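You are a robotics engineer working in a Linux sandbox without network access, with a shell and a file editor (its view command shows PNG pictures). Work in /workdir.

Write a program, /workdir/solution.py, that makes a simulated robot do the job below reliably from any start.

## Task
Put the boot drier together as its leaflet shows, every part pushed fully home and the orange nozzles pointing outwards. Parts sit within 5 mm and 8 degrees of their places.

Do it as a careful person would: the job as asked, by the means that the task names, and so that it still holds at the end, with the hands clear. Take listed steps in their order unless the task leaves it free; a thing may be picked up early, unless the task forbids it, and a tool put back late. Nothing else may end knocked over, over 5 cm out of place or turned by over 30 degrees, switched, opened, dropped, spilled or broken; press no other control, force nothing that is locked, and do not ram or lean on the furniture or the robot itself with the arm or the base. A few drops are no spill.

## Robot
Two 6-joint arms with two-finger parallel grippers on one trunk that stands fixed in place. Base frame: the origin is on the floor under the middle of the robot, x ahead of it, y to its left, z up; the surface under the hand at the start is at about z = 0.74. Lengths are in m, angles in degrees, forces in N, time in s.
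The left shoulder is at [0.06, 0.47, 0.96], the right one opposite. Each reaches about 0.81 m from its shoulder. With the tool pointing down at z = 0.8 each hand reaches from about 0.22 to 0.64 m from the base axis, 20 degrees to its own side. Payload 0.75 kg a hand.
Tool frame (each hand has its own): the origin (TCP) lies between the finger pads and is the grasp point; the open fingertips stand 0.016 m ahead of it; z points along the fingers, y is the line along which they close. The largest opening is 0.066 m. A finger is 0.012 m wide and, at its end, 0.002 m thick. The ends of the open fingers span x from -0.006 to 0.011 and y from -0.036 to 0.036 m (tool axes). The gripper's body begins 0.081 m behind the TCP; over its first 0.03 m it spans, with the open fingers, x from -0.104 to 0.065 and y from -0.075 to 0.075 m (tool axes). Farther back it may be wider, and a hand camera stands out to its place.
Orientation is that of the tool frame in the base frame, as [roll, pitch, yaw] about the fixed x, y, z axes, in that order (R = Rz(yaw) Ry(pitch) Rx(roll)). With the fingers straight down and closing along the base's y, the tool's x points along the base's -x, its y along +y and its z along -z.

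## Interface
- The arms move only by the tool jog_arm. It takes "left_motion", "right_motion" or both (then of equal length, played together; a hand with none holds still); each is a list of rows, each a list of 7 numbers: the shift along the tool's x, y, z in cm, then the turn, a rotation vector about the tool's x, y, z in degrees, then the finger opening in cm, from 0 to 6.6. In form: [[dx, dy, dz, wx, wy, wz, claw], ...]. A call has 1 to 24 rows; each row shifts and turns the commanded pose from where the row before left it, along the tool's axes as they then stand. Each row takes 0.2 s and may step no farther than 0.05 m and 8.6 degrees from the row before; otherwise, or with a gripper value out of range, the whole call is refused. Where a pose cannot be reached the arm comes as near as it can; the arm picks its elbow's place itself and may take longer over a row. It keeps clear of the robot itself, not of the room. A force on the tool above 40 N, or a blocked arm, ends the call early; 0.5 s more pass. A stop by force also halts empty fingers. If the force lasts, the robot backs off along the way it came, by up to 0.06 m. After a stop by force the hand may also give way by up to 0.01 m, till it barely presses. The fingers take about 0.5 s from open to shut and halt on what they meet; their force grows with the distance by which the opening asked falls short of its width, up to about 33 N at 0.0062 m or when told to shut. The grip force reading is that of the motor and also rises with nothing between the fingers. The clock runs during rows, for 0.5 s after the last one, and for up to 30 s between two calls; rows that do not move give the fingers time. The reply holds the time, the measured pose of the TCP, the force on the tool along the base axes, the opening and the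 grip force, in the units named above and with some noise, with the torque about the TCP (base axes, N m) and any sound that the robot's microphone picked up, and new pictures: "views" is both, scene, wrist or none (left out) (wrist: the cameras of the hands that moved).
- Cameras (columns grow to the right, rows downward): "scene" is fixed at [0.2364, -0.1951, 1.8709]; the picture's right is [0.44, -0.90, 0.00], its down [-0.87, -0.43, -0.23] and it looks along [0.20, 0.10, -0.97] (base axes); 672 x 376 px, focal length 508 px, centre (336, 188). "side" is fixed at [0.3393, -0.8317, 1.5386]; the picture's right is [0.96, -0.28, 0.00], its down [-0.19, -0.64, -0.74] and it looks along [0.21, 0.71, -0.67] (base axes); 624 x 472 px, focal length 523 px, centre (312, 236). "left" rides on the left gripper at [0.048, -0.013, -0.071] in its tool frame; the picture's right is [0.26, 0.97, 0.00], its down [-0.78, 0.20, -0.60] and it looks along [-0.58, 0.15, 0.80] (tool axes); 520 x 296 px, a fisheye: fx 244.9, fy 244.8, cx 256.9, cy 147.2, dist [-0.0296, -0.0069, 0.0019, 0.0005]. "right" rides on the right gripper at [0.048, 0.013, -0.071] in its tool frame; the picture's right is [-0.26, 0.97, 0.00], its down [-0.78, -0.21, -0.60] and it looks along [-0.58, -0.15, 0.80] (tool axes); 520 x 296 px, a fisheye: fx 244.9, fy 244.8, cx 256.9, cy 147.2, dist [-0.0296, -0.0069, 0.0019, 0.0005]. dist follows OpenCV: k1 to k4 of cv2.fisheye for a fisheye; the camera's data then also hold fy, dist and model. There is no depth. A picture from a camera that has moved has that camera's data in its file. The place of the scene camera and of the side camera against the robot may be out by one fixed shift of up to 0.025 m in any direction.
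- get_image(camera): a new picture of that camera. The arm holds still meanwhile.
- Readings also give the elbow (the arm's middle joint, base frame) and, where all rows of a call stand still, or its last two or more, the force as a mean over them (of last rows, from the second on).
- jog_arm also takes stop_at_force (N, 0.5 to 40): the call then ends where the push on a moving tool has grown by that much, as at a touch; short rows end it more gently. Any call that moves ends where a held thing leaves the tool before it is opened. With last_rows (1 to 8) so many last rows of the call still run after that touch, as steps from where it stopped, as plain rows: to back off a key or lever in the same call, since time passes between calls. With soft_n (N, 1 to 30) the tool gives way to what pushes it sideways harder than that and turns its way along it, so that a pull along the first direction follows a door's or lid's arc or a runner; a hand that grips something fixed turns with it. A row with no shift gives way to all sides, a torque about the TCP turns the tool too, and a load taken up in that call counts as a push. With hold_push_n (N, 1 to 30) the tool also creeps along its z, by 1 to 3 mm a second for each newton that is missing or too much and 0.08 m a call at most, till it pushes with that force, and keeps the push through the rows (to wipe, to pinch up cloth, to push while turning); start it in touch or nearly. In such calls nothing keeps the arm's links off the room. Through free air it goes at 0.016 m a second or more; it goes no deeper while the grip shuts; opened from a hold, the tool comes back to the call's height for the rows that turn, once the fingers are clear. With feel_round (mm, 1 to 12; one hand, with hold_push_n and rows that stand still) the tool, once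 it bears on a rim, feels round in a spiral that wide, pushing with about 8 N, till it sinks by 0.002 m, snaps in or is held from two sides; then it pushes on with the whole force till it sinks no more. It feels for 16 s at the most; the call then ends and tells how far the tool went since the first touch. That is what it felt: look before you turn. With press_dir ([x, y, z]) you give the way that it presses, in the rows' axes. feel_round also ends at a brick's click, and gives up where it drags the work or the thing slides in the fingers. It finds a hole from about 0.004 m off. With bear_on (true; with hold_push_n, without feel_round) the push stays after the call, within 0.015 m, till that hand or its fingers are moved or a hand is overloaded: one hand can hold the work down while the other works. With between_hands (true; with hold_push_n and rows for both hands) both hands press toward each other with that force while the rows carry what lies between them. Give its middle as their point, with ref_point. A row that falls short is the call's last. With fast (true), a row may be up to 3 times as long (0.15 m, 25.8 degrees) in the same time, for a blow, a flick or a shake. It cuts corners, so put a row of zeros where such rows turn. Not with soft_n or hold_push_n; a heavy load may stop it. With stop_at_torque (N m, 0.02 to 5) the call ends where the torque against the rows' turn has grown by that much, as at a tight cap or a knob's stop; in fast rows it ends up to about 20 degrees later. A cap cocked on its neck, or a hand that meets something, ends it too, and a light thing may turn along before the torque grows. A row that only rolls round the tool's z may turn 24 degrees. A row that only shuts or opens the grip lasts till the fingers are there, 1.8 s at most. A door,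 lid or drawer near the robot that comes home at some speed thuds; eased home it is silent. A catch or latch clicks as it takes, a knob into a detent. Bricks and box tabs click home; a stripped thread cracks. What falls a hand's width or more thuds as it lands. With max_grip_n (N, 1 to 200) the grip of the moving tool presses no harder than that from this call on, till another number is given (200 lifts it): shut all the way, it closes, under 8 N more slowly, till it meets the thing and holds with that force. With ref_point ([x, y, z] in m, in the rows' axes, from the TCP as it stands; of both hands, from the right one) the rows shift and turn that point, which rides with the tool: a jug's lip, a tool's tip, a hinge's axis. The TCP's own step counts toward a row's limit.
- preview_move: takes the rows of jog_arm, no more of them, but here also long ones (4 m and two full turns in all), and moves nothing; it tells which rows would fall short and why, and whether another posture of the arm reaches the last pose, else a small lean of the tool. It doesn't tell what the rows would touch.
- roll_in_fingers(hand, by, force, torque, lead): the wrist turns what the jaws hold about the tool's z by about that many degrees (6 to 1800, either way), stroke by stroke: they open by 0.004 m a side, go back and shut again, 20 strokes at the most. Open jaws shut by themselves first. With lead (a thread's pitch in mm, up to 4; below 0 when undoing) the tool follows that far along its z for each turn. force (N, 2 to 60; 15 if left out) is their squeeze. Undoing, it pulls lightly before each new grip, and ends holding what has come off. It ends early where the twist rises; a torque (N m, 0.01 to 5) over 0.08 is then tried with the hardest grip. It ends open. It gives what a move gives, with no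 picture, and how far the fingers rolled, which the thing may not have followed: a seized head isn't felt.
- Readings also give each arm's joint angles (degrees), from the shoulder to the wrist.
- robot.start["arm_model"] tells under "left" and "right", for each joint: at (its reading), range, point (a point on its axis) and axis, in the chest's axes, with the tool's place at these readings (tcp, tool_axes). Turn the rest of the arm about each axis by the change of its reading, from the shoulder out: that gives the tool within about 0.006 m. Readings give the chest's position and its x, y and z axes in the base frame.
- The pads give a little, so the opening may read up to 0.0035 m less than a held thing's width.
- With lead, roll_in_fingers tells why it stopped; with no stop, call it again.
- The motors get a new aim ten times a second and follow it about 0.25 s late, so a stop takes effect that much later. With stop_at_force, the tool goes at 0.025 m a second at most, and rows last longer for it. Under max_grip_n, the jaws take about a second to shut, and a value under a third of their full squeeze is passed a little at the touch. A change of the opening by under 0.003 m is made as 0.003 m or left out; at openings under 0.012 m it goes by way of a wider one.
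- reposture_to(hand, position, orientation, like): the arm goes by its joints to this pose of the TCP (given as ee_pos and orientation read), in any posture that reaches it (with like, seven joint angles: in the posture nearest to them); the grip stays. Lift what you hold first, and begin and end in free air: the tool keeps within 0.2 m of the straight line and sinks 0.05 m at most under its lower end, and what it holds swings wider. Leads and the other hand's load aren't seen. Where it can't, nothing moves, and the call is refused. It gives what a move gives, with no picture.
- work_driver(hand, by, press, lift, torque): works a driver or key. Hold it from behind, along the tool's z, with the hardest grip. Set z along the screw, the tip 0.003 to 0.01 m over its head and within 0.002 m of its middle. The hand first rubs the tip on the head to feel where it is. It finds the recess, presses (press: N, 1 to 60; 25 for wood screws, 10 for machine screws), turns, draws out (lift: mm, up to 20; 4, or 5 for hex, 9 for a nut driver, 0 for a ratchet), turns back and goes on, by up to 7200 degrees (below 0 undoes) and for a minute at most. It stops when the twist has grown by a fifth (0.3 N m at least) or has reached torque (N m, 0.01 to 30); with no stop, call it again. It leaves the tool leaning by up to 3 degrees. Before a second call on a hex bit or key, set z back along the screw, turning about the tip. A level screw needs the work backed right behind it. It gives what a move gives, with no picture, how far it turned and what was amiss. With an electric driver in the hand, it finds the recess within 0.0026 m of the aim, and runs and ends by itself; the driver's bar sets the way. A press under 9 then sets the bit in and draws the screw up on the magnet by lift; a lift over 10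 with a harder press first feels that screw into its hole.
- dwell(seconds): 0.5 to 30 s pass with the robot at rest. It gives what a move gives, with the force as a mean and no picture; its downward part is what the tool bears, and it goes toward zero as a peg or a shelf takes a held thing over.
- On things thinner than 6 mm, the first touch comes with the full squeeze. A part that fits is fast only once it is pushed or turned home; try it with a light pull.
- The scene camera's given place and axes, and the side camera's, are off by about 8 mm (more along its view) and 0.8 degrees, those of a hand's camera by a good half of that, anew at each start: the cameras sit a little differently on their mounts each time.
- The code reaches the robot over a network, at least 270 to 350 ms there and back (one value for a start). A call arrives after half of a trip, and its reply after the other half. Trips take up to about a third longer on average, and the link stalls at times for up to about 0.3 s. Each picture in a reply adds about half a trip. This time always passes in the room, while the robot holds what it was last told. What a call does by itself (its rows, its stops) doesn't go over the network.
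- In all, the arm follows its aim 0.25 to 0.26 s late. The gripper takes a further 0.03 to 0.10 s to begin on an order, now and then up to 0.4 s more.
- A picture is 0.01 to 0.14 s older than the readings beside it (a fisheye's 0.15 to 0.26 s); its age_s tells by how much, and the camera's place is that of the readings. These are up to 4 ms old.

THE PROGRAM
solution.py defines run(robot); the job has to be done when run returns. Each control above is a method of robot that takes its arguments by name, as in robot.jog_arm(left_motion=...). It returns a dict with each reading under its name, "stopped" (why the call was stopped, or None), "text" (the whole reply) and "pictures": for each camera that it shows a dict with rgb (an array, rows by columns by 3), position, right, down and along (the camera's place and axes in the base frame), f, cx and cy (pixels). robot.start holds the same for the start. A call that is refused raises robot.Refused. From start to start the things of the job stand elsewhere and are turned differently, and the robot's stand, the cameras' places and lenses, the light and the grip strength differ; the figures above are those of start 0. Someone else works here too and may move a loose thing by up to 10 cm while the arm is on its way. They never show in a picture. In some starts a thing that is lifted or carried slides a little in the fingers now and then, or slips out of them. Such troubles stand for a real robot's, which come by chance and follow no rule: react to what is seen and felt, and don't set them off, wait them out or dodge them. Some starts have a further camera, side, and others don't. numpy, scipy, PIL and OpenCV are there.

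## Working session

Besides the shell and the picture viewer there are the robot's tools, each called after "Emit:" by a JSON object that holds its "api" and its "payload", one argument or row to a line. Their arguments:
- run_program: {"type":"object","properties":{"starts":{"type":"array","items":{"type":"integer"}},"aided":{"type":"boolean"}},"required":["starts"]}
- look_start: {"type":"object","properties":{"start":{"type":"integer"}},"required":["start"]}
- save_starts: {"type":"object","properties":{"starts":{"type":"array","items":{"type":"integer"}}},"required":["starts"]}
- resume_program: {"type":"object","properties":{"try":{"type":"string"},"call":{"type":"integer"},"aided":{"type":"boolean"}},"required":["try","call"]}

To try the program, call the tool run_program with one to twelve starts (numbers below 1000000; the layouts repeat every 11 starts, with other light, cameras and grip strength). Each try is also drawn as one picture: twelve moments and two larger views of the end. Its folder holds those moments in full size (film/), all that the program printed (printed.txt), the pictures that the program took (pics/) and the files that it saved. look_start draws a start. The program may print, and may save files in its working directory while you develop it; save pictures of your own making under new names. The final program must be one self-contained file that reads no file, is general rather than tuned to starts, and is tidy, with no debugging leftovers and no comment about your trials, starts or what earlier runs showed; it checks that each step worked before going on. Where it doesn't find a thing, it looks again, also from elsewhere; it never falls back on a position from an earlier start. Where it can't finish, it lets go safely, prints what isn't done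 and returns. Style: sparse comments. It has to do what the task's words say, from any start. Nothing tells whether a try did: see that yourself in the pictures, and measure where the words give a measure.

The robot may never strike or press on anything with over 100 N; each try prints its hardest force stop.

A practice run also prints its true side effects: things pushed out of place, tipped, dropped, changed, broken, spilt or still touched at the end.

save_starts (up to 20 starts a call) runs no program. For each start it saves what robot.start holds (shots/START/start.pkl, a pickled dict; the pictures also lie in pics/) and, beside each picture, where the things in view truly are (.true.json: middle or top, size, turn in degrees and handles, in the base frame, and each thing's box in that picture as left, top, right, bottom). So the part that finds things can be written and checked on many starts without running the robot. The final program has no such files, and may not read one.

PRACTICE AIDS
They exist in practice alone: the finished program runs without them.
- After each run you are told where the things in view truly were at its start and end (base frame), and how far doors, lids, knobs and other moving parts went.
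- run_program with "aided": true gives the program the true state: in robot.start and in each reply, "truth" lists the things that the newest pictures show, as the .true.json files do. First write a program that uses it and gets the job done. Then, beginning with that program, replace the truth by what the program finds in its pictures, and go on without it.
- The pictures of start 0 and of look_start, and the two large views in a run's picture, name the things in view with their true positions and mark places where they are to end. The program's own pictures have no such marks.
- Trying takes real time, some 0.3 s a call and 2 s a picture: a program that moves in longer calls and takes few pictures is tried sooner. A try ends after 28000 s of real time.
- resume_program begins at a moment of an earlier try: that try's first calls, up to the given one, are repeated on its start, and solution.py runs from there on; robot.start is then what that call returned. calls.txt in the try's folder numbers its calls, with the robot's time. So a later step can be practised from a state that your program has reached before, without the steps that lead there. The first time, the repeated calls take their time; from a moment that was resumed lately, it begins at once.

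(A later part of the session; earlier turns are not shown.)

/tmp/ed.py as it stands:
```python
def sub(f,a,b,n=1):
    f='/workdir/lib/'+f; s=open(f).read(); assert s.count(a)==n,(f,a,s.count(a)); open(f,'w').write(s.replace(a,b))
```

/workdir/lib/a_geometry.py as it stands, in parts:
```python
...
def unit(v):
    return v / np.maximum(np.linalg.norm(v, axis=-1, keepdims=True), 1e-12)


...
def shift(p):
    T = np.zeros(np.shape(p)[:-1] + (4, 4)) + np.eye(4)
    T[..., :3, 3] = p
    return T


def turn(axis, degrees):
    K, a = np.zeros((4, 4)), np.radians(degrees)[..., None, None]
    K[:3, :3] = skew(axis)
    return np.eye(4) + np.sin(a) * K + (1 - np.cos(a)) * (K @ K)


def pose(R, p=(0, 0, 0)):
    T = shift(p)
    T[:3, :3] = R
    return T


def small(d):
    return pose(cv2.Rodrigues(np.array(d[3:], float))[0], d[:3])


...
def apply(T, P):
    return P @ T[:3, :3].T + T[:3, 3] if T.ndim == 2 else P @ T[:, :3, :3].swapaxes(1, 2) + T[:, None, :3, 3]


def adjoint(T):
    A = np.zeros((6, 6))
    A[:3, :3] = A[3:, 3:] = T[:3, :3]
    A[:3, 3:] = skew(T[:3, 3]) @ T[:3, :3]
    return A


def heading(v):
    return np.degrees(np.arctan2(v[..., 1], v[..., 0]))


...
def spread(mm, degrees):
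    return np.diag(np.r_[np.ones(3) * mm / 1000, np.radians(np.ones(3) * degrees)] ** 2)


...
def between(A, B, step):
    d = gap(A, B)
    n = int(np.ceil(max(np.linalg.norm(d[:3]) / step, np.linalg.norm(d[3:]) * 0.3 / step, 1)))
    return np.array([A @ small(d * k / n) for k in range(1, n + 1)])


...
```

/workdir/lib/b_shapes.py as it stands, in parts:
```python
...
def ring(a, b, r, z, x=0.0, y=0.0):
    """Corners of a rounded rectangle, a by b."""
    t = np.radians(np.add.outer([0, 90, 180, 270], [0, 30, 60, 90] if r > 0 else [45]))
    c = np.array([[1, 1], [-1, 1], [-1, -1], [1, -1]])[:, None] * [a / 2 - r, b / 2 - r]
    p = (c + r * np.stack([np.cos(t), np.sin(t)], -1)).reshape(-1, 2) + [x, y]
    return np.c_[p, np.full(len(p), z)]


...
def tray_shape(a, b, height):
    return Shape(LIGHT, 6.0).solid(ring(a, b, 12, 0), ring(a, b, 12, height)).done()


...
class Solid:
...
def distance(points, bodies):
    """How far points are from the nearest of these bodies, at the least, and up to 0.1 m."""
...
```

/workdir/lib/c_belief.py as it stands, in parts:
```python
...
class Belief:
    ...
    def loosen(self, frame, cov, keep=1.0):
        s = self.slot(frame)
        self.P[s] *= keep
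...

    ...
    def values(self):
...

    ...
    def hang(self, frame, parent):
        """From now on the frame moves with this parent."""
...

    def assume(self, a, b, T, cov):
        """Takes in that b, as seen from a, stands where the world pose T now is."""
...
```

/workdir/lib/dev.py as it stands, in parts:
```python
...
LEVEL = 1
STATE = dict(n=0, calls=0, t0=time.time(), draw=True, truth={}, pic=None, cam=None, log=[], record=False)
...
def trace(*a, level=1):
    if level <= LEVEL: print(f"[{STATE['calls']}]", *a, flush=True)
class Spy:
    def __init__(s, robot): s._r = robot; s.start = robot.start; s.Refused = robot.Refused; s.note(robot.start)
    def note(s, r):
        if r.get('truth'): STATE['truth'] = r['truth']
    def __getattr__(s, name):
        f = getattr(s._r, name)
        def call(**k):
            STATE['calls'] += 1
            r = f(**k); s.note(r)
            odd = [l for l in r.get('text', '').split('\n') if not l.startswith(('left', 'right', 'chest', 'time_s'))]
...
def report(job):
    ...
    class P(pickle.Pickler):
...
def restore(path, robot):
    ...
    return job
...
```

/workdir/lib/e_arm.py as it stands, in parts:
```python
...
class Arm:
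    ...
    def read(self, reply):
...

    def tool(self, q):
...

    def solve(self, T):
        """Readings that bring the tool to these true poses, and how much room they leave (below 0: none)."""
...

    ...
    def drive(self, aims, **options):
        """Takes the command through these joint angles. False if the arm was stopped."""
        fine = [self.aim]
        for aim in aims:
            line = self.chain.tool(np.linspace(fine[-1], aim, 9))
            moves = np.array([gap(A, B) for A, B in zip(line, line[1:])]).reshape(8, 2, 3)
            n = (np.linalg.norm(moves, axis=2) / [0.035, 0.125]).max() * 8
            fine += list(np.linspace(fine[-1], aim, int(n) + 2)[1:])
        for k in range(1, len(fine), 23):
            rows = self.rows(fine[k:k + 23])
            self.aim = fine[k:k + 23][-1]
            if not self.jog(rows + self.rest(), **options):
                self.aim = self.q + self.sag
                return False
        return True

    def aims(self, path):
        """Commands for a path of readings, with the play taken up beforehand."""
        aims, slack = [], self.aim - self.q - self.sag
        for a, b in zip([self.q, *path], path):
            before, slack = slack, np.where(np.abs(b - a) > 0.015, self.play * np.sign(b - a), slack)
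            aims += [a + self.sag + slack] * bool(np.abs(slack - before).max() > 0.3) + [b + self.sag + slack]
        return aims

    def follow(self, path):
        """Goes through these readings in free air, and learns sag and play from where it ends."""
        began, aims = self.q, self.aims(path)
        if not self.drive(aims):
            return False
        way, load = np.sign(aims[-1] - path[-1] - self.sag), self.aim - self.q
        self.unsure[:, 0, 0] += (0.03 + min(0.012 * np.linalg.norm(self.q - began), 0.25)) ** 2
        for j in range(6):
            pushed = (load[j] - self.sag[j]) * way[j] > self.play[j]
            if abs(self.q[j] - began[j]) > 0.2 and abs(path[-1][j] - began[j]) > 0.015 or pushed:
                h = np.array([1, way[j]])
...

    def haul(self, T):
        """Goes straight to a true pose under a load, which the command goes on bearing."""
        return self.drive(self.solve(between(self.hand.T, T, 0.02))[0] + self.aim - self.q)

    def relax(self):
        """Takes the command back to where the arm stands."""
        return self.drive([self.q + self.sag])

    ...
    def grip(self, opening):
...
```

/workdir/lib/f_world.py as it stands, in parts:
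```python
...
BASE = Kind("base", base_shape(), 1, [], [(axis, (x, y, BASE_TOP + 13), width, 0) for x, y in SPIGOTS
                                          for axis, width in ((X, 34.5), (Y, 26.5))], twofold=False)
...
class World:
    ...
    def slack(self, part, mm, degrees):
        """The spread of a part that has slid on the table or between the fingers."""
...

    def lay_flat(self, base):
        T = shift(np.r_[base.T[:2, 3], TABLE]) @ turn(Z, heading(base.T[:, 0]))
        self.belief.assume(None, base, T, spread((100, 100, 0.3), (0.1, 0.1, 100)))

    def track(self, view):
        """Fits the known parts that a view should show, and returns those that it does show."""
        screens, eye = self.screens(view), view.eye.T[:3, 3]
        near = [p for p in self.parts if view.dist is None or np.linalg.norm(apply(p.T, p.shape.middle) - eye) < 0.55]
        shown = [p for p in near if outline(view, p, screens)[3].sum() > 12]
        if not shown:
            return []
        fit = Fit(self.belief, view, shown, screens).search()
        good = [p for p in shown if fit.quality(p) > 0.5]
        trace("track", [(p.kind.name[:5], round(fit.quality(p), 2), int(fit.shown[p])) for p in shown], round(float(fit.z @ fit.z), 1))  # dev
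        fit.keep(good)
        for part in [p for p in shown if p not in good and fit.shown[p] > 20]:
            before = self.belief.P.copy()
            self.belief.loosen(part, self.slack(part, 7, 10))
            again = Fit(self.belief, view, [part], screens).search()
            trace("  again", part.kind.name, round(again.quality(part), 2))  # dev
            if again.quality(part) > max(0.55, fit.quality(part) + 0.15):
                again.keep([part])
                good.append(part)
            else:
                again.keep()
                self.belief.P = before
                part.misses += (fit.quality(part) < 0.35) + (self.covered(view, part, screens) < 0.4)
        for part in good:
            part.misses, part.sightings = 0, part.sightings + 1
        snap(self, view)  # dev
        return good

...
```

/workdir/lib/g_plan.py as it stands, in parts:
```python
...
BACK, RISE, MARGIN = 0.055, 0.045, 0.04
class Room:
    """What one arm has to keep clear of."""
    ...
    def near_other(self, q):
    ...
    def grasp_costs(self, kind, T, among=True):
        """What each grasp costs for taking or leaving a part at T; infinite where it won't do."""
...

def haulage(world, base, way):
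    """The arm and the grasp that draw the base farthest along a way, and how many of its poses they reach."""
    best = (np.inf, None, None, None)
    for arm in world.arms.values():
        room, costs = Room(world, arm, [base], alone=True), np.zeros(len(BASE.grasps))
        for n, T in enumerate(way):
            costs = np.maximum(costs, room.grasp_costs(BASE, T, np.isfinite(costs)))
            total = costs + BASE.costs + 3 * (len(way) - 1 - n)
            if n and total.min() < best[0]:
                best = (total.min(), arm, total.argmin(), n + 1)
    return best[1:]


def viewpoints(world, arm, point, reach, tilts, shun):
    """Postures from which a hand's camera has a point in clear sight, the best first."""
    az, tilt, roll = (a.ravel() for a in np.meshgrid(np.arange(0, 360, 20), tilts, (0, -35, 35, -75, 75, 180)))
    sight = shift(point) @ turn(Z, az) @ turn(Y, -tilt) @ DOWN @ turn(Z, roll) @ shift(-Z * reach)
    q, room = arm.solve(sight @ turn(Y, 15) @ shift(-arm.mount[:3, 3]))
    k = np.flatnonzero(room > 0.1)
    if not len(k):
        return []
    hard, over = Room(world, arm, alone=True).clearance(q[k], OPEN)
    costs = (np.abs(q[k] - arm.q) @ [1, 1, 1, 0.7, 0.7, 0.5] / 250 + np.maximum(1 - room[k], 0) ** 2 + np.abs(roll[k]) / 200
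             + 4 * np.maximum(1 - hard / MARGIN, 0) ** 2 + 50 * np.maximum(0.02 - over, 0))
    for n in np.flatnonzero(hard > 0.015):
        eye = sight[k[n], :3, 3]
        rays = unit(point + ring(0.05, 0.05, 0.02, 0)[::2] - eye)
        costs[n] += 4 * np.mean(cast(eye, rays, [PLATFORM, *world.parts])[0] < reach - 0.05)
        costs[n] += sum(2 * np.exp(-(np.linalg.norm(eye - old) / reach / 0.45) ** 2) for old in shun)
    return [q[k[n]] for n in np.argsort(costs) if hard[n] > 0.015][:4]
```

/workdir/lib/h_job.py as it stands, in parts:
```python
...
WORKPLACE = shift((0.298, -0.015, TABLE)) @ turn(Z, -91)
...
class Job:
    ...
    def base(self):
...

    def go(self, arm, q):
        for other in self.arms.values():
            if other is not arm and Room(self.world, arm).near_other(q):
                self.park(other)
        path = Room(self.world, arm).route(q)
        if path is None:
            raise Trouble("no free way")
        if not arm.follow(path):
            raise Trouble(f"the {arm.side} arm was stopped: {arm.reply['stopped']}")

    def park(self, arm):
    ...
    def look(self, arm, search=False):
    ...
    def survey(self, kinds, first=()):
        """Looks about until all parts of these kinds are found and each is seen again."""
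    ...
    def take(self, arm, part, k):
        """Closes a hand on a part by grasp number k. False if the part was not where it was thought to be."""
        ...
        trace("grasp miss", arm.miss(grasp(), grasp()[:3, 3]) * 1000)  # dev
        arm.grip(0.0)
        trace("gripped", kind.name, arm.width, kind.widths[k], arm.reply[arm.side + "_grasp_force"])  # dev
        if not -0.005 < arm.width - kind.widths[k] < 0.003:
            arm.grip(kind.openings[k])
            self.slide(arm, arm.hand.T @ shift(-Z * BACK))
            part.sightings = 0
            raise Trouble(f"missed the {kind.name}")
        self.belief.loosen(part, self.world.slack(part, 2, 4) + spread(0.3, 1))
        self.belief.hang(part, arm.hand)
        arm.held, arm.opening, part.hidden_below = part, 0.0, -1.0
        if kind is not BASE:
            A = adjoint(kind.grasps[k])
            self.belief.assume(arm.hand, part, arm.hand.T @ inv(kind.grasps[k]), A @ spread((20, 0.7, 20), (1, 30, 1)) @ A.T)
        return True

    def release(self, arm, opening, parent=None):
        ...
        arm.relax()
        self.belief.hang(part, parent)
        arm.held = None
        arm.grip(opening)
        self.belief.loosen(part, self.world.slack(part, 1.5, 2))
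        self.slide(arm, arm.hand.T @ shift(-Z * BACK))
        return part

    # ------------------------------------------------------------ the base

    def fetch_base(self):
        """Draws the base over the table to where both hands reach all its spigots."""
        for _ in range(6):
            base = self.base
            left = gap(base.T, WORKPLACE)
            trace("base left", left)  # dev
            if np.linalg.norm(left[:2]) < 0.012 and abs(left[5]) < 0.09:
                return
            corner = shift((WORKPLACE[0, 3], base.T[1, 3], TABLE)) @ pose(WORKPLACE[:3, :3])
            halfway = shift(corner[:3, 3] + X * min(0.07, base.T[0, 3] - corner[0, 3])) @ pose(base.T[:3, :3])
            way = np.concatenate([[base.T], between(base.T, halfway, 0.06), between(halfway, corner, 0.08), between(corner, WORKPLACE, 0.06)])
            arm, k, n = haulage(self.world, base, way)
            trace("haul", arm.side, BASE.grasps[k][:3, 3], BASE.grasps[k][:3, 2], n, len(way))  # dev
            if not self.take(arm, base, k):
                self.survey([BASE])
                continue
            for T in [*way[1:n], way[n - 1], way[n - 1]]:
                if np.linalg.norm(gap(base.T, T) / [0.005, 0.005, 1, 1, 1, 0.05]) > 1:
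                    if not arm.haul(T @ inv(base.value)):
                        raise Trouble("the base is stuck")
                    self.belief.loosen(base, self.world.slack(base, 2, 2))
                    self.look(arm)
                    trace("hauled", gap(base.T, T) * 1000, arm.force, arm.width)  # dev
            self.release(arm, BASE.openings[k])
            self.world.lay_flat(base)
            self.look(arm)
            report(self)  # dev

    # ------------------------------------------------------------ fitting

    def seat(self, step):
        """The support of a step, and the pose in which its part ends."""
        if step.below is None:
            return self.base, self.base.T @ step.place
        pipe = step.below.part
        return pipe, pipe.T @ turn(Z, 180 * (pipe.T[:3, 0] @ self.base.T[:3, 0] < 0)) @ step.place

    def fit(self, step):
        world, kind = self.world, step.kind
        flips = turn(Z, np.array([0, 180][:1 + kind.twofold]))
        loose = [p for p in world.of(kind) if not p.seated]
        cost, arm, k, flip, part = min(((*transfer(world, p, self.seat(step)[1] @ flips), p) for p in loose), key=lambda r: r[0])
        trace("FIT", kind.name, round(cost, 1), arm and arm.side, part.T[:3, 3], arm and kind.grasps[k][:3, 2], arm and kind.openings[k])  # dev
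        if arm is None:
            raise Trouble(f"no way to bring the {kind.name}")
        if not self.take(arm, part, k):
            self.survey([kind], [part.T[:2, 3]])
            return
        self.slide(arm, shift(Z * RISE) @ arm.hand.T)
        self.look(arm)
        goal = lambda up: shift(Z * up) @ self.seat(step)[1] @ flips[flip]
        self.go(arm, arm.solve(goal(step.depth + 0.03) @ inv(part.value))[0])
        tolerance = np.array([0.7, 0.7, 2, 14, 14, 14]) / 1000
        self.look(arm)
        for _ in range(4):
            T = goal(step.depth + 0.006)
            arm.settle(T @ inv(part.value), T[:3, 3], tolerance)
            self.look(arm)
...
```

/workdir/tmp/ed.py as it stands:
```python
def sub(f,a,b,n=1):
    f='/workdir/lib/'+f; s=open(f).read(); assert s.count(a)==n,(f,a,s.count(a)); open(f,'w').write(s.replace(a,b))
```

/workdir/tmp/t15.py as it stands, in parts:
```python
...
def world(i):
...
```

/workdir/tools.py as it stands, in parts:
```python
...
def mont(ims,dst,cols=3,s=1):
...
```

Emit:
{"api": "run_program", "payload": {
  "starts": [22,25],
  "aided": true
}}

```text
start 22: the program crashed; ended at 87 s after 38 calls; force stops 0; side effects: none; picture: runs/009_start22/film.png
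truly, at the start (base frame, m): boot drier base middle [0.587, 0.042, 0.777], turned -83.0 degrees; long pipe middle [0.582, 0.335, 0.823], turned -89.0 degrees; short pipe middle [0.492, 0.334, 0.788], turned -89.0 degrees; boot nozzle middle [0.526, -0.228, 0.783], turned -84.0 degrees; glove paddle middle [0.442, -0.241, 0.788], turned -84.0 degrees; long pipe middle [0.583, 0.245, 0.823], turned -89.0 degrees; short pipe middle [0.493, 0.244, 0.788], turned -89.0 degrees; boot nozzle middle [0.537, -0.333, 0.783], turned -84.0 degrees; glove paddle middle [0.467, -0.325, 0.788], turned -45.0 degrees; charcoal filter middle [0.631, -0.273, 0.774], turned -84.0 degrees; nozzle tray middle [0.542, -0.283, 0.748], turned -84.0 degrees; pipe tray middle [0.538, 0.289, 0.746], turned -89.0 degrees
truly, at the end (base frame, m): boot drier base middle [0.387, 0.052, 0.777], turned -71.0 degrees; long pipe middle [0.582, 0.335, 0.823], turned -89.0 degrees; short pipe middle [0.492, 0.334, 0.788], turned -89.0 degrees; boot nozzle middle [0.526, -0.228, 0.783], turned -84.0 degrees; glove paddle middle [0.442, -0.241, 0.788], turned -84.0 degrees; long pipe middle [0.583, 0.245, 0.823], turned -89.0 degrees; short pipe middle [0.493, 0.244, 0.788], turned -89.0 degrees; boot nozzle middle [0.537, -0.333, 0.783], turned -84.0 degrees; glove paddle middle [0.467, -0.325, 0.788], turned -45.0 degrees; charcoal filter middle [0.631, -0.273, 0.774], turned -84.0 degrees; nozzle tray middle [0.542, -0.283, 0.748], turned -84.0 degrees; yellow t-shirt middle [0.583, -0.551, 0.772], its own corners (two of the hem, then the upper outer ends) [[0.504, -0.555, 0.741], [0.576, -0.547, 0.741], [0.632, -0.649, 0.741], [0.528, -0.474, 0.741]], the middle of its top edge [0.667, -0.573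, 0.745], 21% lying open; pipe tray middle [0.538, 0.289, 0.746], turned -89.0 degrees; boot drier leaflet middle [0.828, -0.392, 0.873], turned -92.0 degrees
 64), ('nozzl', 0.85, 20)] 7.1
[17] track [('long ', 0.8, 39), ('long ', 0.85, 130), ('short', 0.5, 65), ('short', 0.86, 96)] 1.6
[19] track [('filte', 0.77, 26), ('nozzl', 0.89, 40), ('nozzl', 0.86, 34), ('paddl', 0.58, 26)] 4.9
[19]   probe paddle [ 0.477 -0.331  0.742] 0 133 0.76 42 0.8 0.87 18.7 True
[21] track [('filte', 0.71, 32), ('nozzl', 0.85, 48), ('nozzl', 0.83, 60), ('paddl', 0.85, 80), ('paddl', 0.93, 101)] 2.8
[21] PARTS bas4(0.599,0.039,0.740,-83,0)e[8 -3 0 y0 t0] lon2(0.589,0.243,0.743,91,0)e[6 -2 -1 y0 t0] lon2(0.586,0.334,0.743,91,0)e[4 -1 -1 y0 t0] fil3(0.642,-0.277,0.741,97,0)e[11 -4 -3 y1 t0] sho3(0.499,0.240,0.741,91,0)e[6 -4 -3 y0 t0] sho1(0.497,0.331,0.742,91,0)e[5 -3 -2 y0 t0] noz3(0.533,-0.220,0.743,-84,0)e[9 -6 -1 y0 t0] noz2(0.545,-0.325,0.744,-85,0)e[9 -6 -1 y-1 t0] pad2(0.451,-0.246,0.741,98,0)e[9 -5 -3 y2 t0] pad1(0.476,-0.331,0.743,134,0)e[9 -6 -1 y-1 t0] 61s cpu 13s
[21] base left [ 0.017 -0.305  0.    -0.001  0.    -0.141]
[21] haul left [-0.07  -0.043  0.076] [ 0.     0.342 -0.94 ] 7 7
[23] track [('base', 0.95, 432), ('filte', 0.83, 22), ('short', 0.91, 107), ('nozzl', 0.71, 6)] 11.3
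[27] track [('base', 0.91, 405), ('long ', 0.76, 11), ('short', 0.64, 22)] 3.4
[30] grasp miss [ 1.    -1.365  0.963 -2.584  2.384  3.229]
[31] gripped base 0.0352 0.0345 32.1
[33] track [('base', 0.86, 294), ('short', 0.92, 40)] 1.8
[33] hauled [  9.37  -25.221  -0.243  -8.091   6.158 -36.035] [15.  -9.4 -0.5] 0.0352
[35] track [('base', 0.87, 285)] 7.0
[35] hauled [ 13.624 -21.771  -0.53   -8.994   6.383 -71.298] [13.2 -2.1  0.3] 0.0352
[37] track [('base', 0.6, 288)] 12.4
[37] hauled [  7.569  -8.232   0.686 -13.399 -10.874 -40.509] [14.5 -2.1  0.6] 0.0363
[38]    >> jog_arm stopped in row 5 (left hand): the held thing left the tool; the commanded pose is now the measured one ['stopped in row 5 (left hand): the held thing left the tool; the commanded pose is now the measured one']
Traceback (most recent call last):
  File "solution.py", line 6, in run
    h_job.run(dev.Spy(robot))
    ~~~~~~~~~^^^^^^^^^^^^^^^^
  File "/workdir/lib/h_job.py", line 250, in run
    job.fetch_base()
    ~~~~~~~~~~~~~~^^
  File "/workdir/lib/h_job.py", line 187, in fetch_base
    raise Trouble("the base is stuck")
h_job.Trouble: the base is stuck

start 25: the program crashed; ended at 2 s after 2 calls; force stops 0; side effects: none; picture: runs/009_start25/film.png
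truly, at the start (base frame, m): boot drier base middle [0.579, 0.127, 0.777], turned -90.0 degrees; long pipe middle [0.602, 0.412, 0.823], turned -93.0 degrees; short pipe middle [0.512, 0.416, 0.788], turned -93.0 degrees; boot nozzle middle [0.551, -0.1, 0.783], turned -92.0 degrees; glove paddle middle [0.465, -0.102, 0.788], turned -92.0 degrees; long pipe middle [0.597, 0.322, 0.823], turned -93.0 degrees; short pipe middle [0.507, 0.326, 0.788], turned -93.0 degrees; boot nozzle middle [0.68, -0.21, 0.783], turned -5.0 degrees; glove paddle middle [0.474, -0.306, 0.784], turned 126.0 degrees; charcoal filter middle [0.649, -0.159, 0.774], turned -92.0 degrees; nozzle tray middle [0.559, -0.156, 0.748], turned -92.0 degrees
truly, at the end (base frame, m): boot drier base middle [0.579, 0.127, 0.777], turned -90.0 degrees; long pipe middle [0.602, 0.412, 0.823], turned -93.0 degrees; short pipe middle [0.512, 0.416, 0.788], turned -93.0 degrees; boot nozzle middle [0.551, -0.1, 0.783], turned -92.0 degrees; glove paddle middle [0.465, -0.102, 0.788], turned -92.0 degrees; long pipe middle [0.597, 0.322, 0.823], turned -93.0 degrees; short pipe middle [0.507, 0.326, 0.788], turned -93.0 degrees; boot nozzle middle [0.68, -0.21, 0.783], turned -5.0 degrees; glove paddle middle [0.474, -0.306, 0.784], turned 126.0 degrees; charcoal filter middle [0.649, -0.159, 0.774], turned -92.0 degrees; nozzle tray middle [0.559, -0.156, 0.748], turned -92.0 degrees
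r)
    ~~~~~~~~~^^^^^^^
  File "/workdir/lib/h_job.py", line 57, in park
    self.go(arm, q)
    ~~~~~~~^^^^^^^^
  File "/workdir/lib/h_job.py", line 47, in go
    self.park(other)
    ~~~~~~~~~^^^^^^^
  File "/workdir/lib/h_job.py", line 57, in park
    self.go(arm, q)
    ~~~~~~~^^^^^^^^
  File "/workdir/lib/h_job.py", line 47, in go
    self.park(other)
    ~~~~~~~~~^^^^^^^
  File "/workdir/lib/h_job.py", line 57, in park
    self.go(arm, q)
    ~~~~~~~^^^^^^^^
  File "/workdir/lib/h_job.py", line 47, in go
    self.park(other)
    ~~~~~~~~~^^^^^^^
  File "/workdir/lib/h_job.py", line 57, in park
    self.go(arm, q)
    ~~~~~~~^^^^^^^^
  File "/workdir/lib/h_job.py", line 47, in go
    self.park(other)
    ~~~~~~~~~^^^^^^^
  File "/workdir/lib/h_job.py", line 57, in park
    self.go(arm, q)
    ~~~~~~~^^^^^^^^
  File "/workdir/lib/h_job.py", line 47, in go
    self.park(other)
    ~~~~~~~~~^^^^^^^
  File "/workdir/lib/h_job.py", line 57, in park
    self.go(arm, q)
    ~~~~~~~^^^^^^^^
  File "/workdir/lib/h_job.py", line 47, in go
    self.park(other)
    ~~~~~~~~~^^^^^^^
  File "/workdir/lib/h_job.py", line 57, in park
    self.go(arm, q)
    ~~~~~~~^^^^^^^^
  File "/workdir/lib/h_job.py", line 47, in go
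    self.park(other)
    ~~~~~~~~~^^^^^^^
  File "/workdir/lib/h_job.py", line 55, in park
    q = arm.solve(shift((0.3, np.sign(arm.chain.shoulder[1]) * 0.47, 1.08)) @ DOWN)[0]
        ~~~~~~~~~^^^^^^^^^^^^^^^^^^^^^^^^^^^^^^^^^^^^^^^^^^^^^^^^^^^^^^^^^^^^^^^^^^
  File "/workdir/lib/e_arm.py", line 74, in solve
    q, left = self.chain.solve(inv(self.root.T) @ T @ inv(self.hand.value))
              ~~~~~~~~~~~~~~~~^^^^^^^^^^^^^^^^^^^^^^^^^^^^^^^^^^^^^^^^^^^^^
  File "/workdir/lib/a_geometry.py", line 120, in solve
    lift = acos(w[..., 2] / d) - acos((d * d + a * a - b * b) / (2 * a * d)) - self.bend
           ~~~~^^^^^^^^^^^^^^^
  File "/workdir/lib/a_geometry.py", line 119, in <lambda>
    acos = lambda c: np.degrees(np.arccos(np.clip(c, -1, 1)))
                                          ~~~~~~~^^^^^^^^^^
    return _wrapfunc(a, 'clip', a_min, a_max, out=out, **kwargs)
    return bound(*args, **kwds)
RecursionError: maximum recursion depth exceeded
```

```bash
cd /workdir; python -c "
from tools import mont
mont([f'runs/009_start22/dbg/{k:03d}.jpg' for k in (27,33,35,37)],'tmp/a.png',2,0.7)"; cat runs/009_start22/calls.txt | sed -n 22,40p | tr '\n' ';'; head -12 runs/009_start22/printed.txt | cut -c1-200
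```

```text
22 64.3 s jog_arm;23 64.7 s get_image;24 66.5 s jog_arm;25 68.5 s jog_arm;26 69.8 s jog_arm;27 70.2 s get_image;28 72.3 s jog_arm;29 73.8 s jog_arm;30 75.3 s jog_arm;31 77.0 s jog_arm;32 78.7 s jog_arm;33 79.2 s get_image;34 81.4 s jog_arm;35 81.8 s get_image;36 83.9 s jog_arm;37 84.3 s get_image;38 87.1 s jog_arm;[0] fingers left 0.94
[1] fingers right 0.87
[6]   probe base [0.604 0.04  0.74 ] 0 -80 0.82 410 0.93 1.0 186.8 True
[6]   probe long pipe [0.587 0.242 0.743] 0 93 0.89 123 0.99 1.0 67.6 True
[6]   probe long pipe [0.581 0.332 0.743] 0 93 0.92 84 0.61 1.0 49.1 True
[9] track [('base', 0.9, 410)] 5.3
[9]   probe filter [ 0.651 -0.28   0.742] 0 98 0.81 45 0.97 0.93 22.6 True
[9]   probe short pipe [0.496 0.236 0.742] 0 92 0.66 52 0.97 1.0 17.1 True
[11] track [('base', 0.57, 53), ('long ', 0.77, 111), ('long ', 0.9, 112), ('short', 0.88, 79)] 5.6
[11]   probe short pipe [0.495 0.331 0.742] 0 91 0.86 91 0.82 1.0 47.9 True
[13] track [('base', 0.57, 73), ('filte', 0.78, 24)] 10.1
[13]   probe nozzle [ 0.534 -0.22   0.743] 0 -83 0.85 62 0.98 1.0 32.5 True
```

View /workdir/tmp/a.png

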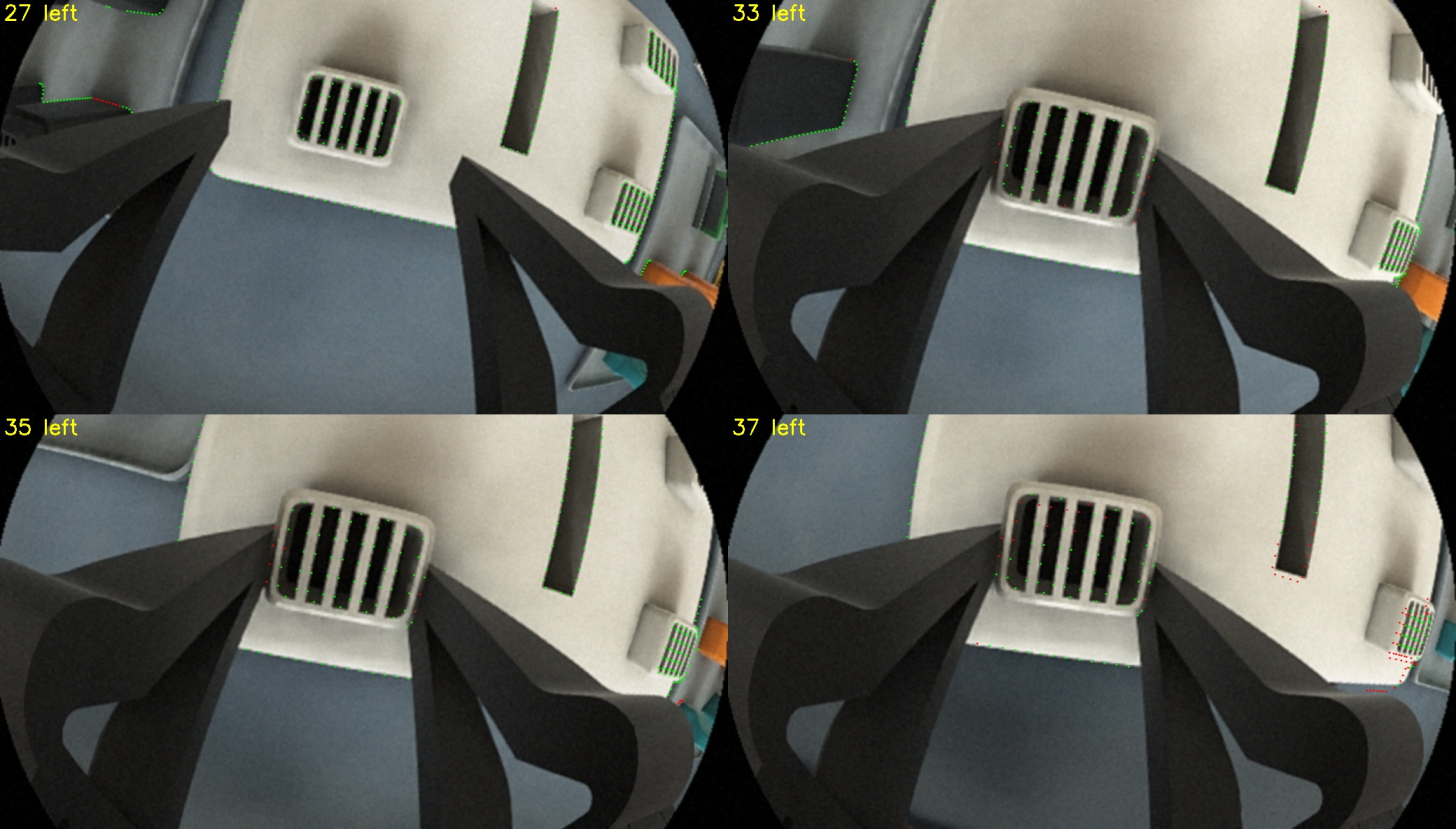

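```bash
cd /workdir; python - <<'E'
import sys; sys.path[:0]=['/workdir/tmp']
from ed import sub
sub('dev.py','''    if level <= LEVEL: print(f"[{STATE['calls']}]", *a, flush=True)''','''    if level <= LEVEL:
        if STATE.get('file'):
            with open('trace.txt', 'a') as f: print(f"[{STATE['calls']}]", *a, file=f)
        else: print(f"[{STATE['calls']}]", *a, flush=True)
def guarded(f, robot):
    STATE['file'] = True
    try: f(Spy(robot))
    except Exception:
        import traceback; t = traceback.format_exc(); trace(t[-1500:]); print('EXC', t.strip().split('\\n')[-1])''')
sub('h_job.py','''    def go(self, arm, q):
        for other in self.arms.values():
            if other is not arm and Room(self.world, arm).near_other(q):
                self.park(other)
        path''','''    def go(self, arm, q, alone=True):
        for other in self.arms.values():
            if alone and other is not arm and Room(self.world, arm).near_other(q):
                self.park(other)
        path''')
sub('h_job.py','''            self.go(arm, q)

    def slide''','''            self.go(arm, q, alone=False)

    def slide''')
E
cat > head.py <<'E'
import os; os.environ['OMP_NUM_THREADS']='1'; os.environ['OPENBLAS_NUM_THREADS']='1'
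import sys; sys.path.insert(0,'/workdir/lib')
import cv2; cv2.setNumThreads(1)
import dev
from h_job import *
import h_job
def run(robot): dev.guarded(main, robot)
E
cat head.py - > solution.py <<'E'
def main(robot):
    job=dev.restore('/workdir/runs/009_start22/ck/21.pkl',robot); arm=job.arms['left']; base=job.base
    for tilt in (20,40,60):
        G=BASE.grasps; ks=[k for k in range(len(G)) if np.allclose(G[k][:3,3]+0.008*G[k][:3,2],[-0.07,-0.04,0.068],atol=1e-4) and abs(G[k][0,1])>0.9 and abs(G[k][1,2]-np.sin(np.radians(tilt)))<0.01 and BASE.openings[k]>0.06]
        c=Room(job.world,arm,[base],alone=True).grasp_costs(BASE,base.T); k=min(ks,key=lambda k:c[k]); trace('tilt',tilt,c[ks])
        if not job.take(arm,base,k): trace('no'); continue
        q0=arm.q; H=arm.hand.T; P=shift(apply(H,0.008*Z))
        for a in (2,4,6,8,10,13,16,19):
            T=P@turn(Z,-a)@inv(P)@H
            ok=arm.drive([arm.solve(T)[0]+arm.sag]); b=[t for t in dev.STATE['truth'] if 'base' in t['name']]
            trace(a,'hand',round(heading(arm.hand.T[:,1])-heading(H[:,1]),1),arm.width,arm.force,arm.reply['left_ft_torque'],b and (b[0]['yaw'],b[0]['centre']))
            if not ok: break
        arm.drive([q0+arm.sag]); job.release(arm,OPEN); job.belief.loosen(base,job.world.slack(base,5,5)); job.look(arm); report(job)
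E
```

```text
(no output)
```

Emit:
{"api": "resume_program", "payload": {
  "try": "009_start22",
  "call": 21,
  "aided": true
}}

```text
start 22: the program ran to its end; ended at 164 s after 69 calls; force stops 0; side effects: none; picture: runs/010_start22/film.png
truly, at the start (base frame, m): boot drier base middle [0.587, 0.042, 0.777], turned -83.0 degrees; long pipe middle [0.582, 0.335, 0.823], turned -89.0 degrees; short pipe middle [0.492, 0.334, 0.788], turned -89.0 degrees; boot nozzle middle [0.526, -0.228, 0.783], turned -84.0 degrees; glove paddle middle [0.442, -0.241, 0.788], turned -84.0 degrees; long pipe middle [0.583, 0.245, 0.823], turned -89.0 degrees; short pipe middle [0.493, 0.244, 0.788], turned -89.0 degrees; boot nozzle middle [0.537, -0.333, 0.783], turned -84.0 degrees; glove paddle middle [0.467, -0.325, 0.788], turned -45.0 degrees; charcoal filter middle [0.631, -0.273, 0.774], turned -84.0 degrees; nozzle tray middle [0.542, -0.283, 0.748], turned -84.0 degrees; pipe tray middle [0.538, 0.289, 0.746], turned -89.0 degrees
truly, at the end (base frame, m): boot drier base middle [0.571, 0.042, 0.777], turned -87.0 degrees; long pipe middle [0.582, 0.335, 0.823], turned -89.0 degrees; short pipe middle [0.492, 0.334, 0.788], turned -89.0 degrees; boot nozzle middle [0.526, -0.228, 0.783], turned -84.0 degrees; glove paddle middle [0.442, -0.241, 0.788], turned -84.0 degrees; long pipe middle [0.583, 0.245, 0.823], turned -89.0 degrees; short pipe middle [0.493, 0.244, 0.788], turned -89.0 degrees; boot nozzle middle [0.537, -0.333, 0.783], turned -84.0 degrees; glove paddle middle [0.467, -0.325, 0.788], turned -45.0 degrees; charcoal filter middle [0.631, -0.273, 0.774], turned -84.0 degrees; pipe tray middle [0.538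, 0.289, 0.746], turned -89.0 degrees; nozzle tray middle [0.542, -0.283, 0.748], turned -84.0 degrees; yellow t-shirt middle [0.583, -0.551, 0.772], its own corners (two of the hem, then the upper outer ends) [[0.504, -0.555, 0.741], [0.576, -0.547, 0.741], [0.632, -0.649, 0.741], [0.528, -0.474, 0.741]], the middle of its top edge [0.667, -0.573, 0.745], 21% lying open; boot drier leaflet middle [0.828, -0.392, 0.873], turned -92.0 degrees
```

```bash
cd /workdir; grep -v "track\|PARTS" runs/010_start22/trace.txt | cut -c1-170
```

```text
[21] tilt 20 [0.018 0.025]
[31] grasp miss [ 0.231 -0.33  -1.323 -5.58  -1.103 -5.187]
[32] gripped base 0.0352 0.0345 32.0
[33] 2 hand -0.2 0.0352 [-0.1 -2.2  4.5] [-0.01, -0.04, 0.81] (-83.0, [0.587, 0.042, 0.777])
[34] 4 hand -2.0 0.0352 [ 3.6 -4.6  4.2] [0.24, 0.11, 1.1] (-83.0, [0.587, 0.042, 0.777])
[35] 6 hand -3.5 0.0352 [ 2.9 -5.9  4.4] [0.14, 0.18, 1.2] (-83.0, [0.587, 0.042, 0.777])
[36] 8 hand -5.7 0.0363 [ 5.8 -7.   3.7] [0.26, 0.15, 1.28] (-83.0, [0.587, 0.042, 0.777])
[37] 10 hand -7.5 0.0366 [ 5.3 -6.5  3.8] [0.15, 0.09, 1.12] (-83.0, [0.587, 0.042, 0.777])
[38] 13 hand -10.9 0.0374 [ 6.1 -6.5  3.5] [0.23, 0.11, 1.03] (-83.0, [0.587, 0.042, 0.777])
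[39] 16 hand -13.9 0.0381 [ 9.  -8.1  2.2] [0.17, 0.15, 1.06] (-83.0, [0.587, 0.042, 0.777])
[40] 19 hand -17.1 0.0385 [ 8.3 -8.   0.9] [0.23, 0.11, 1.05] (-83.0, [0.587, 0.042, 0.777])
[45] tilt 40 [0. 0.]
[53] grasp miss [-0.451  0.009 -0.369 -8.033  0.198  5.449]
[54] gripped base 0.0352 0.0345 31.9
[55] 2 hand -0.7 0.0352 [ 0.1 -4.8  3. ] [0.41, -0.03, 0.98] (-82.0, [0.585, 0.043, 0.777])
[56] 4 hand -1.9 0.0352 [ 0.3 -5.2  1.3] [0.21, 0.0, 1.25] (-82.0, [0.585, 0.043, 0.777])
[57] 6 hand -3.8 0.0359 [-0.2 -5.2  0.9] [0.09, -0.01, 1.28] (-82.0, [0.585, 0.043, 0.777])
[58] 8 hand -5.7 0.0363 [ 2.9 -6.8  0.7] [0.06, 0.08, 1.3] (-82.0, [0.585, 0.043, 0.777])
[59] 10 hand -8.0 0.037 [ 2.6 -6.4  0.7] [0.13, 0.1, 1.15] (-82.0, [0.585, 0.043, 0.777])
[60] 13 hand -11.1 0.0377 [ 5.9 -7.8 -2.3] [0.34, 0.03, 1.33] (-84.0, [0.584, 0.043, 0.777])
[61] 16 hand -13.7 0.0377 [ 1.8 -4.9 -0.5] [0.25, 0.14, 1.29] (-85.0, [0.582, 0.043, 0.777])
[62] 19 hand -16.9 0.0389 [ 5.8 -7.9 -0.3] [0.35, 0.21, 1.26] (-86.0, [0.581, 0.043, 0.777])
[67] tilt 60 [4.362 0.   ]
[76] grasp miss [-0.526  1.336 -0.661 -5.976 -0.496  5.793]
[77] gripped base 0.0352 0.0345 32.2
[78] 2 hand -1.3 0.0352 [ 2.2 -6.4 -0.5] [0.17, -0.1, 1.09] (-85.0, [0.579, 0.043, 0.777])
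[79] 4 hand -3.0 0.0352 [ 4.7 -8.  -3. ] [0.03, -0.07, 1.18] (-85.0, [0.579, 0.043, 0.777])
[80] 6 hand -4.9 0.0363 [ 3.4 -7.2 -1.5] [-0.11, -0.13, 1.22] (-85.0, [0.579, 0.043, 0.777])
[81] 8 hand -6.7 0.0366 [ 3.3 -7.6 -2.1] [-0.08, -0.07, 1.34] (-85.0, [0.579, 0.043, 0.777])
[82] 10 hand -8.7 0.037 [ 5.7 -8.6 -3. ] [-0.09, -0.05, 1.07] (-85.0, [0.579, 0.043, 0.777])
[83] 13 hand -11.4 0.0377 [ 4.  -6.5 -2. ] [0.01, 0.04, 1.31] (-86.0, [0.578, 0.043, 0.777])
[84] 16 hand -14.5 0.0377 [ 6.2 -7.5 -3.5] [0.04, -0.11, 1.19] (-88.0, [0.576, 0.043, 0.777])
[85] 19 hand -17.4 0.0385 [ 6.  -6.3 -2.8] [0.07, 0.05, 1.25] (-90.0, [0.576, 0.043, 0.777])
```

```bash
cd /workdir; cat > /tmp/p.py <<'E'
import sys,pickle; sys.path[:0]=['/workdir/lib']
from h_job import *
LAY=pickle.load(open('/workdir/tmp/lay.pkl','rb'))
P=ring(240,150,8,0)/1000; P=np.vstack([P,*[np.linspace(P[i],P[(i+1)%16],30) for i in (3,7,11,15)]])+[0,0,0.005]
for i in range(11):
    get=lambda n:[(T,s) for m,T,s in LAY[i] if m==n]
    B=get('boot drier base')[0][0]
    tr=[Solid(get(n)[0][0],tray_shape(*(np.array(get(n)[0][1])*1000))) for n in ('pipe tray','nozzle tray')]
    corner = shift((WORKPLACE[0, 3], B[1, 3], TABLE)) @ pose(WORKPLACE[:3, :3])
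    a=between(B,corner,0.02); b=between(corner,WORKPLACE,0.01)
    f=lambda way,tw:int(min(distance(apply(T@turn(Z,t),P),tr).min() for T in way for t in (-tw,0,tw))*1000)
    print(i,f(a,0),f(a,5),f(b,0),f(b,5),int(min(distance(apply(T,P),tr).min() for T in [WORKPLACE])*1000))
E
OMP_NUM_THREADS=1 python /tmp/p.py
```

```text
0 26 21 52 52 52
1 28 24 14 5 14
2 40 37 38 31 38
3 21 17 43 34 43
4 28 22 17 8 17
5 52 48 81 80 81
6 22 18 47 39 47
7 60 55 41 41 41
8 57 53 79 74 79
9 52 49 51 47 51
10 53 48 47 39 47
```

```bash
cd /workdir; python - <<'E'
import sys,re; sys.path[:0]=['/workdir/tmp']
from ed import sub
s=open('lib/h_job.py').read()
a=s.index('    def fetch_base(self):'); b=s.index('    # ------------------------------------------------------------ fitting')
s=s[:a]+'''    def fetch_base(self):
        """Draws the base over the table, a stretch at a time, to where both hands reach all its spigots."""
        for _ in range(8):
            base = self.base
            left = gap(WORKPLACE, base.T)
            trace("base left", left)  # dev
            if abs(left[0]) < 0.016 and abs(left[1]) < 0.01 and abs(left[5]) < 0.1:
                return
            goal = WORKPLACE.copy()
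            if left[1] > 0.025:
                goal[1, 3] = base.T[1, 3] - np.clip(base.T[1, 3] - goal[1, 3], -0.005, 0.005)
            arm, k, way = haulage(self.world, base, [base.T, *between(base.T, goal, 0.055)][:4])
            trace("haul", arm.side, BASE.grasps[k][:3, 3], BASE.grasps[k][:3, 2], len(way))  # dev
            if self.take(arm, base, k):
                self.haul(arm, base, [*way, way[-1]])
                self.release(arm, BASE.openings[k])
                self.belief.loosen(base, self.world.slack(base, 2, 2))
                self.look(arm)
            self.survey([BASE])
            report(self)  # dev

    def haul(self, arm, base, way):
        hold, lead = inv(base.T) @ arm.hand.T, np.zeros(3)
        for T in way:
            if np.linalg.norm(gap(base.T, T)[:2]) < 0.005:
                continue
            before = arm.hand.T @ inv(hold)
            moving = arm.drive(arm.solve(between(arm.hand.T, shift(lead) @ T @ hold, 0.02))[0][1:] + arm.sag)
            after = arm.hand.T @ inv(hold)
            lead = np.clip(lead + (T - after)[:3, 3] * [1, 1, 0], -0.025, 0.025)
            base.value = base.value @ small(gap(before, after) * [1, 1, 0, 0, 0, 1])
            self.belief.loosen(base, self.world.slack(base, 4, 4 if moving else 10))
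            seen = base in self.look(arm)
            crept = gap(hold, inv(base.T) @ arm.hand.T)
            trace("hauled", gap(base.T, T) * 1000, "crept", crept * 1000, arm.force, arm.width)  # dev
            if not (moving and seen) or np.linalg.norm(crept[:3]) > 0.006:
                break

'''+s[b:]
a=s.index('        self.belief.loosen(part, self.world.slack(part, 2, 4) + spread(0.3, 1))'); b=s.index('    # ------------------------------------------------------------ the base')
s=s[:a]+'''        return True

    def hold(self, arm, part, k):
        """From now on the part rides with the hand, flat between its pads."""
        self.belief.loosen(part, self.world.slack(part, 2, 4) + spread(0.3, 1))
        self.belief.hang(part, arm.hand)
        arm.held, part.hidden_below, A = part, -1.0, adjoint(part.kind.grasps[k])
        self.belief.assume(arm.hand, part, arm.hand.T @ inv(part.kind.grasps[k]), A @ spread((20, 0.7, 20), (1, 30, 1)) @ A.T)

    def release(self, arm, opening, parent=None):
        part = arm.held
        arm.relax()
        if part:
            self.belief.hang(part, parent)
            arm.held = None
            self.belief.loosen(part, self.world.slack(part, 1.5, 2))
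        arm.grip(opening)
        self.slide(arm, arm.hand.T @ shift(-Z * BACK))

'''+s[b:]
s=s.replace('''        self.slide(arm, shift(Z * RISE) @ arm.hand.T)
        self.look(arm)''','''        self.hold(arm, part, k)
        self.slide(arm, shift(Z * RISE) @ arm.hand.T)
        self.look(arm)''')
open('lib/h_job.py','w').write(s)
s=open('lib/g_plan.py').read()
a=s.index('def haulage('); b=s.index('def viewpoints(')
s=s[:a]+'''def haulage(world, base, way):
    """The arm and the grasp that draw the base along a way with the least twist, and the part of the way they manage."""
    d, at = gap(way[0], way[1]), BASE.grasps[:, :3, 3]
    load = unit(np.r_[d[:2], 0.125 * d[5]])
    twist = 0.125 * load[2] - at[:, 0] * load[1] + at[:, 1] * load[0]
    best = (np.inf, None, None, None)
    for arm in world.arms.values():
        room, costs = Room(world, arm, [base], alone=True), np.zeros(len(at))
        for n, T in enumerate(way):
            costs = np.maximum(costs, room.grasp_costs(BASE, T, np.isfinite(costs)))
            total = costs + BASE.costs + (twist / 0.035) ** 2 + 3 * (len(way) - 1 - n)
            if n and total.min() < best[0]:
                best = (total.min(), arm, total.argmin(), way[1:n + 1])
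    return best[1:]


'''+s[b:]
open('lib/g_plan.py','w').write(s)
s=open('lib/e_arm.py').read()
a=s.index('    def haul(self'); b=s.index('    def relax(')
open('lib/e_arm.py','w').write(s[:a]+s[b:])
s=open('lib/f_world.py').read()
a=s.index('    def lay_flat(self'); b=s.index('    def track(')
open('lib/f_world.py','w').write(s[:a]+s[b:])
sub('h_job.py','''arm.solve(between(arm.hand.T, shift(lead) @ T @ hold, 0.02))[0][1:] + arm.sag)''','''arm.solve(between(arm.tool(arm.aim - arm.sag), shift(lead) @ T @ hold, 0.02))[0] + arm.sag)''')
E
cat head.py - > solution.py <<'E'
main=h_job.run
E
```

```text
(no output)
```

Emit:
{"api": "run_program", "payload": {
  "starts": [22,25],
  "aided": true
}}

```text
start 22: the program ran to its end; ended at 378 s after 214 calls; force stops 0; side effects: none; picture: runs/011_start22/film.png
truly, at the start (base frame, m): boot drier base middle [0.587, 0.042, 0.777], turned -83.0 degrees; long pipe middle [0.582, 0.335, 0.823], turned -89.0 degrees; short pipe middle [0.492, 0.334, 0.788], turned -89.0 degrees; boot nozzle middle [0.526, -0.228, 0.783], turned -84.0 degrees; glove paddle middle [0.442, -0.241, 0.788], turned -84.0 degrees; long pipe middle [0.583, 0.245, 0.823], turned -89.0 degrees; short pipe middle [0.493, 0.244, 0.788], turned -89.0 degrees; boot nozzle middle [0.537, -0.333, 0.783], turned -84.0 degrees; glove paddle middle [0.467, -0.325, 0.788], turned -45.0 degrees; charcoal filter middle [0.631, -0.273, 0.774], turned -84.0 degrees; nozzle tray middle [0.542, -0.283, 0.748], turned -84.0 degrees; pipe tray middle [0.538, 0.289, 0.746], turned -89.0 degrees
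truly, at the end (base frame, m): boot drier base middle [0.293, -0.002, 0.777], turned -89.0 degrees; long pipe middle [0.47, -0.112, 0.761], turned -123.0 degrees; short pipe middle [0.492, 0.334, 0.788], turned -89.0 degrees; boot nozzle middle [0.534, -0.259, 0.768], turned -88.0 degrees; glove paddle middle [0.442, -0.241, 0.788], turned -84.0 degrees; long pipe middle [0.336, 0.069, 0.876], turned 91.0 degrees; short pipe middle [0.493, 0.244, 0.788], turned -89.0 degrees; boot nozzle middle [0.538, -0.341, 0.783], turned -92.0 degrees; glove paddle middle [0.467, -0.325, 0.788], turned -45.0 degrees; charcoal filter middle [0.297, -0.001, 0.79], turned -89.0 degrees; pipe tray middle [0.538, 0.289, 0.746], turned -89.0 degrees; yellow t-shirt middle [0.583, -0.551, 0.772], its own corners (two of the hem, then the upper outer ends) [[0.504, -0.555, 0.741], [0.576, -0.547, 0.741], [0.632, -0.649, 0.741], [0.528, -0.474, 0.741]], the middle of its top edge [0.667, -0.573, 0.745], 21% lying open

start 25: the program ran to its end; ended at 203 s after 108 calls; force stops 1, the hardest at 40 N; side effects: none; picture: runs/011_start25/film.png
truly, at the start (base frame, m): boot drier base middle [0.579, 0.127, 0.777], turned -90.0 degrees; long pipe middle [0.602, 0.412, 0.823], turned -93.0 degrees; short pipe middle [0.512, 0.416, 0.788], turned -93.0 degrees; boot nozzle middle [0.551, -0.1, 0.783], turned -92.0 degrees; glove paddle middle [0.465, -0.102, 0.788], turned -92.0 degrees; long pipe middle [0.597, 0.322, 0.823], turned -93.0 degrees; short pipe middle [0.507, 0.326, 0.788], turned -93.0 degrees; boot nozzle middle [0.68, -0.21, 0.783], turned -5.0 degrees; glove paddle middle [0.474, -0.306, 0.784], turned 126.0 degrees; charcoal filter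 middle [0.649, -0.159, 0.774], turned -92.0 degrees; nozzle tray middle [0.559, -0.156, 0.748], turned -92.0 degrees
truly, at the end (base frame, m): boot drier base middle [0.321, -0.04, 0.777], turned -89.0 degrees; long pipe middle [0.602, 0.412, 0.823], turned -93.0 degrees; short pipe middle [0.512, 0.416, 0.788], turned -93.0 degrees; boot nozzle middle [0.551, -0.1, 0.783], turned -92.0 degrees; glove paddle middle [0.465, -0.102, 0.788], turned -92.0 degrees; long pipe middle [0.597, 0.322, 0.823], turned -93.0 degrees; short pipe middle [0.507, 0.326, 0.788], turned -93.0 degrees; boot nozzle middle [0.68, -0.21, 0.783], turned -5.0 degrees; glove paddle middle [0.474, -0.306, 0.784], turned 126.0 degrees; charcoal filter middle [0.649, -0.159, 0.774], turned -92.0 degrees; nozzle tray middle [0.559, -0.156, 0.748], turned -92.0 degrees; yellow t-shirt middle [0.583, -0.451, 0.772], its own corners (two of the hem, then the upper outer ends) [[0.504, -0.455, 0.741], [0.576, -0.447, 0.741], [0.632, -0.549, 0.741], [0.528, -0.374, 0.741]], the middle of its top edge [0.667, -0.473, 0.745], 21% lying open; boot drier leaflet middle [0.84, -0.225, 0.873], turned -90.0 degrees; pipe tray middle [0.555, 0.369, 0.746], turned -93.0 degrees
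EXC h_job.Trouble: the left arm was stopped: None
```

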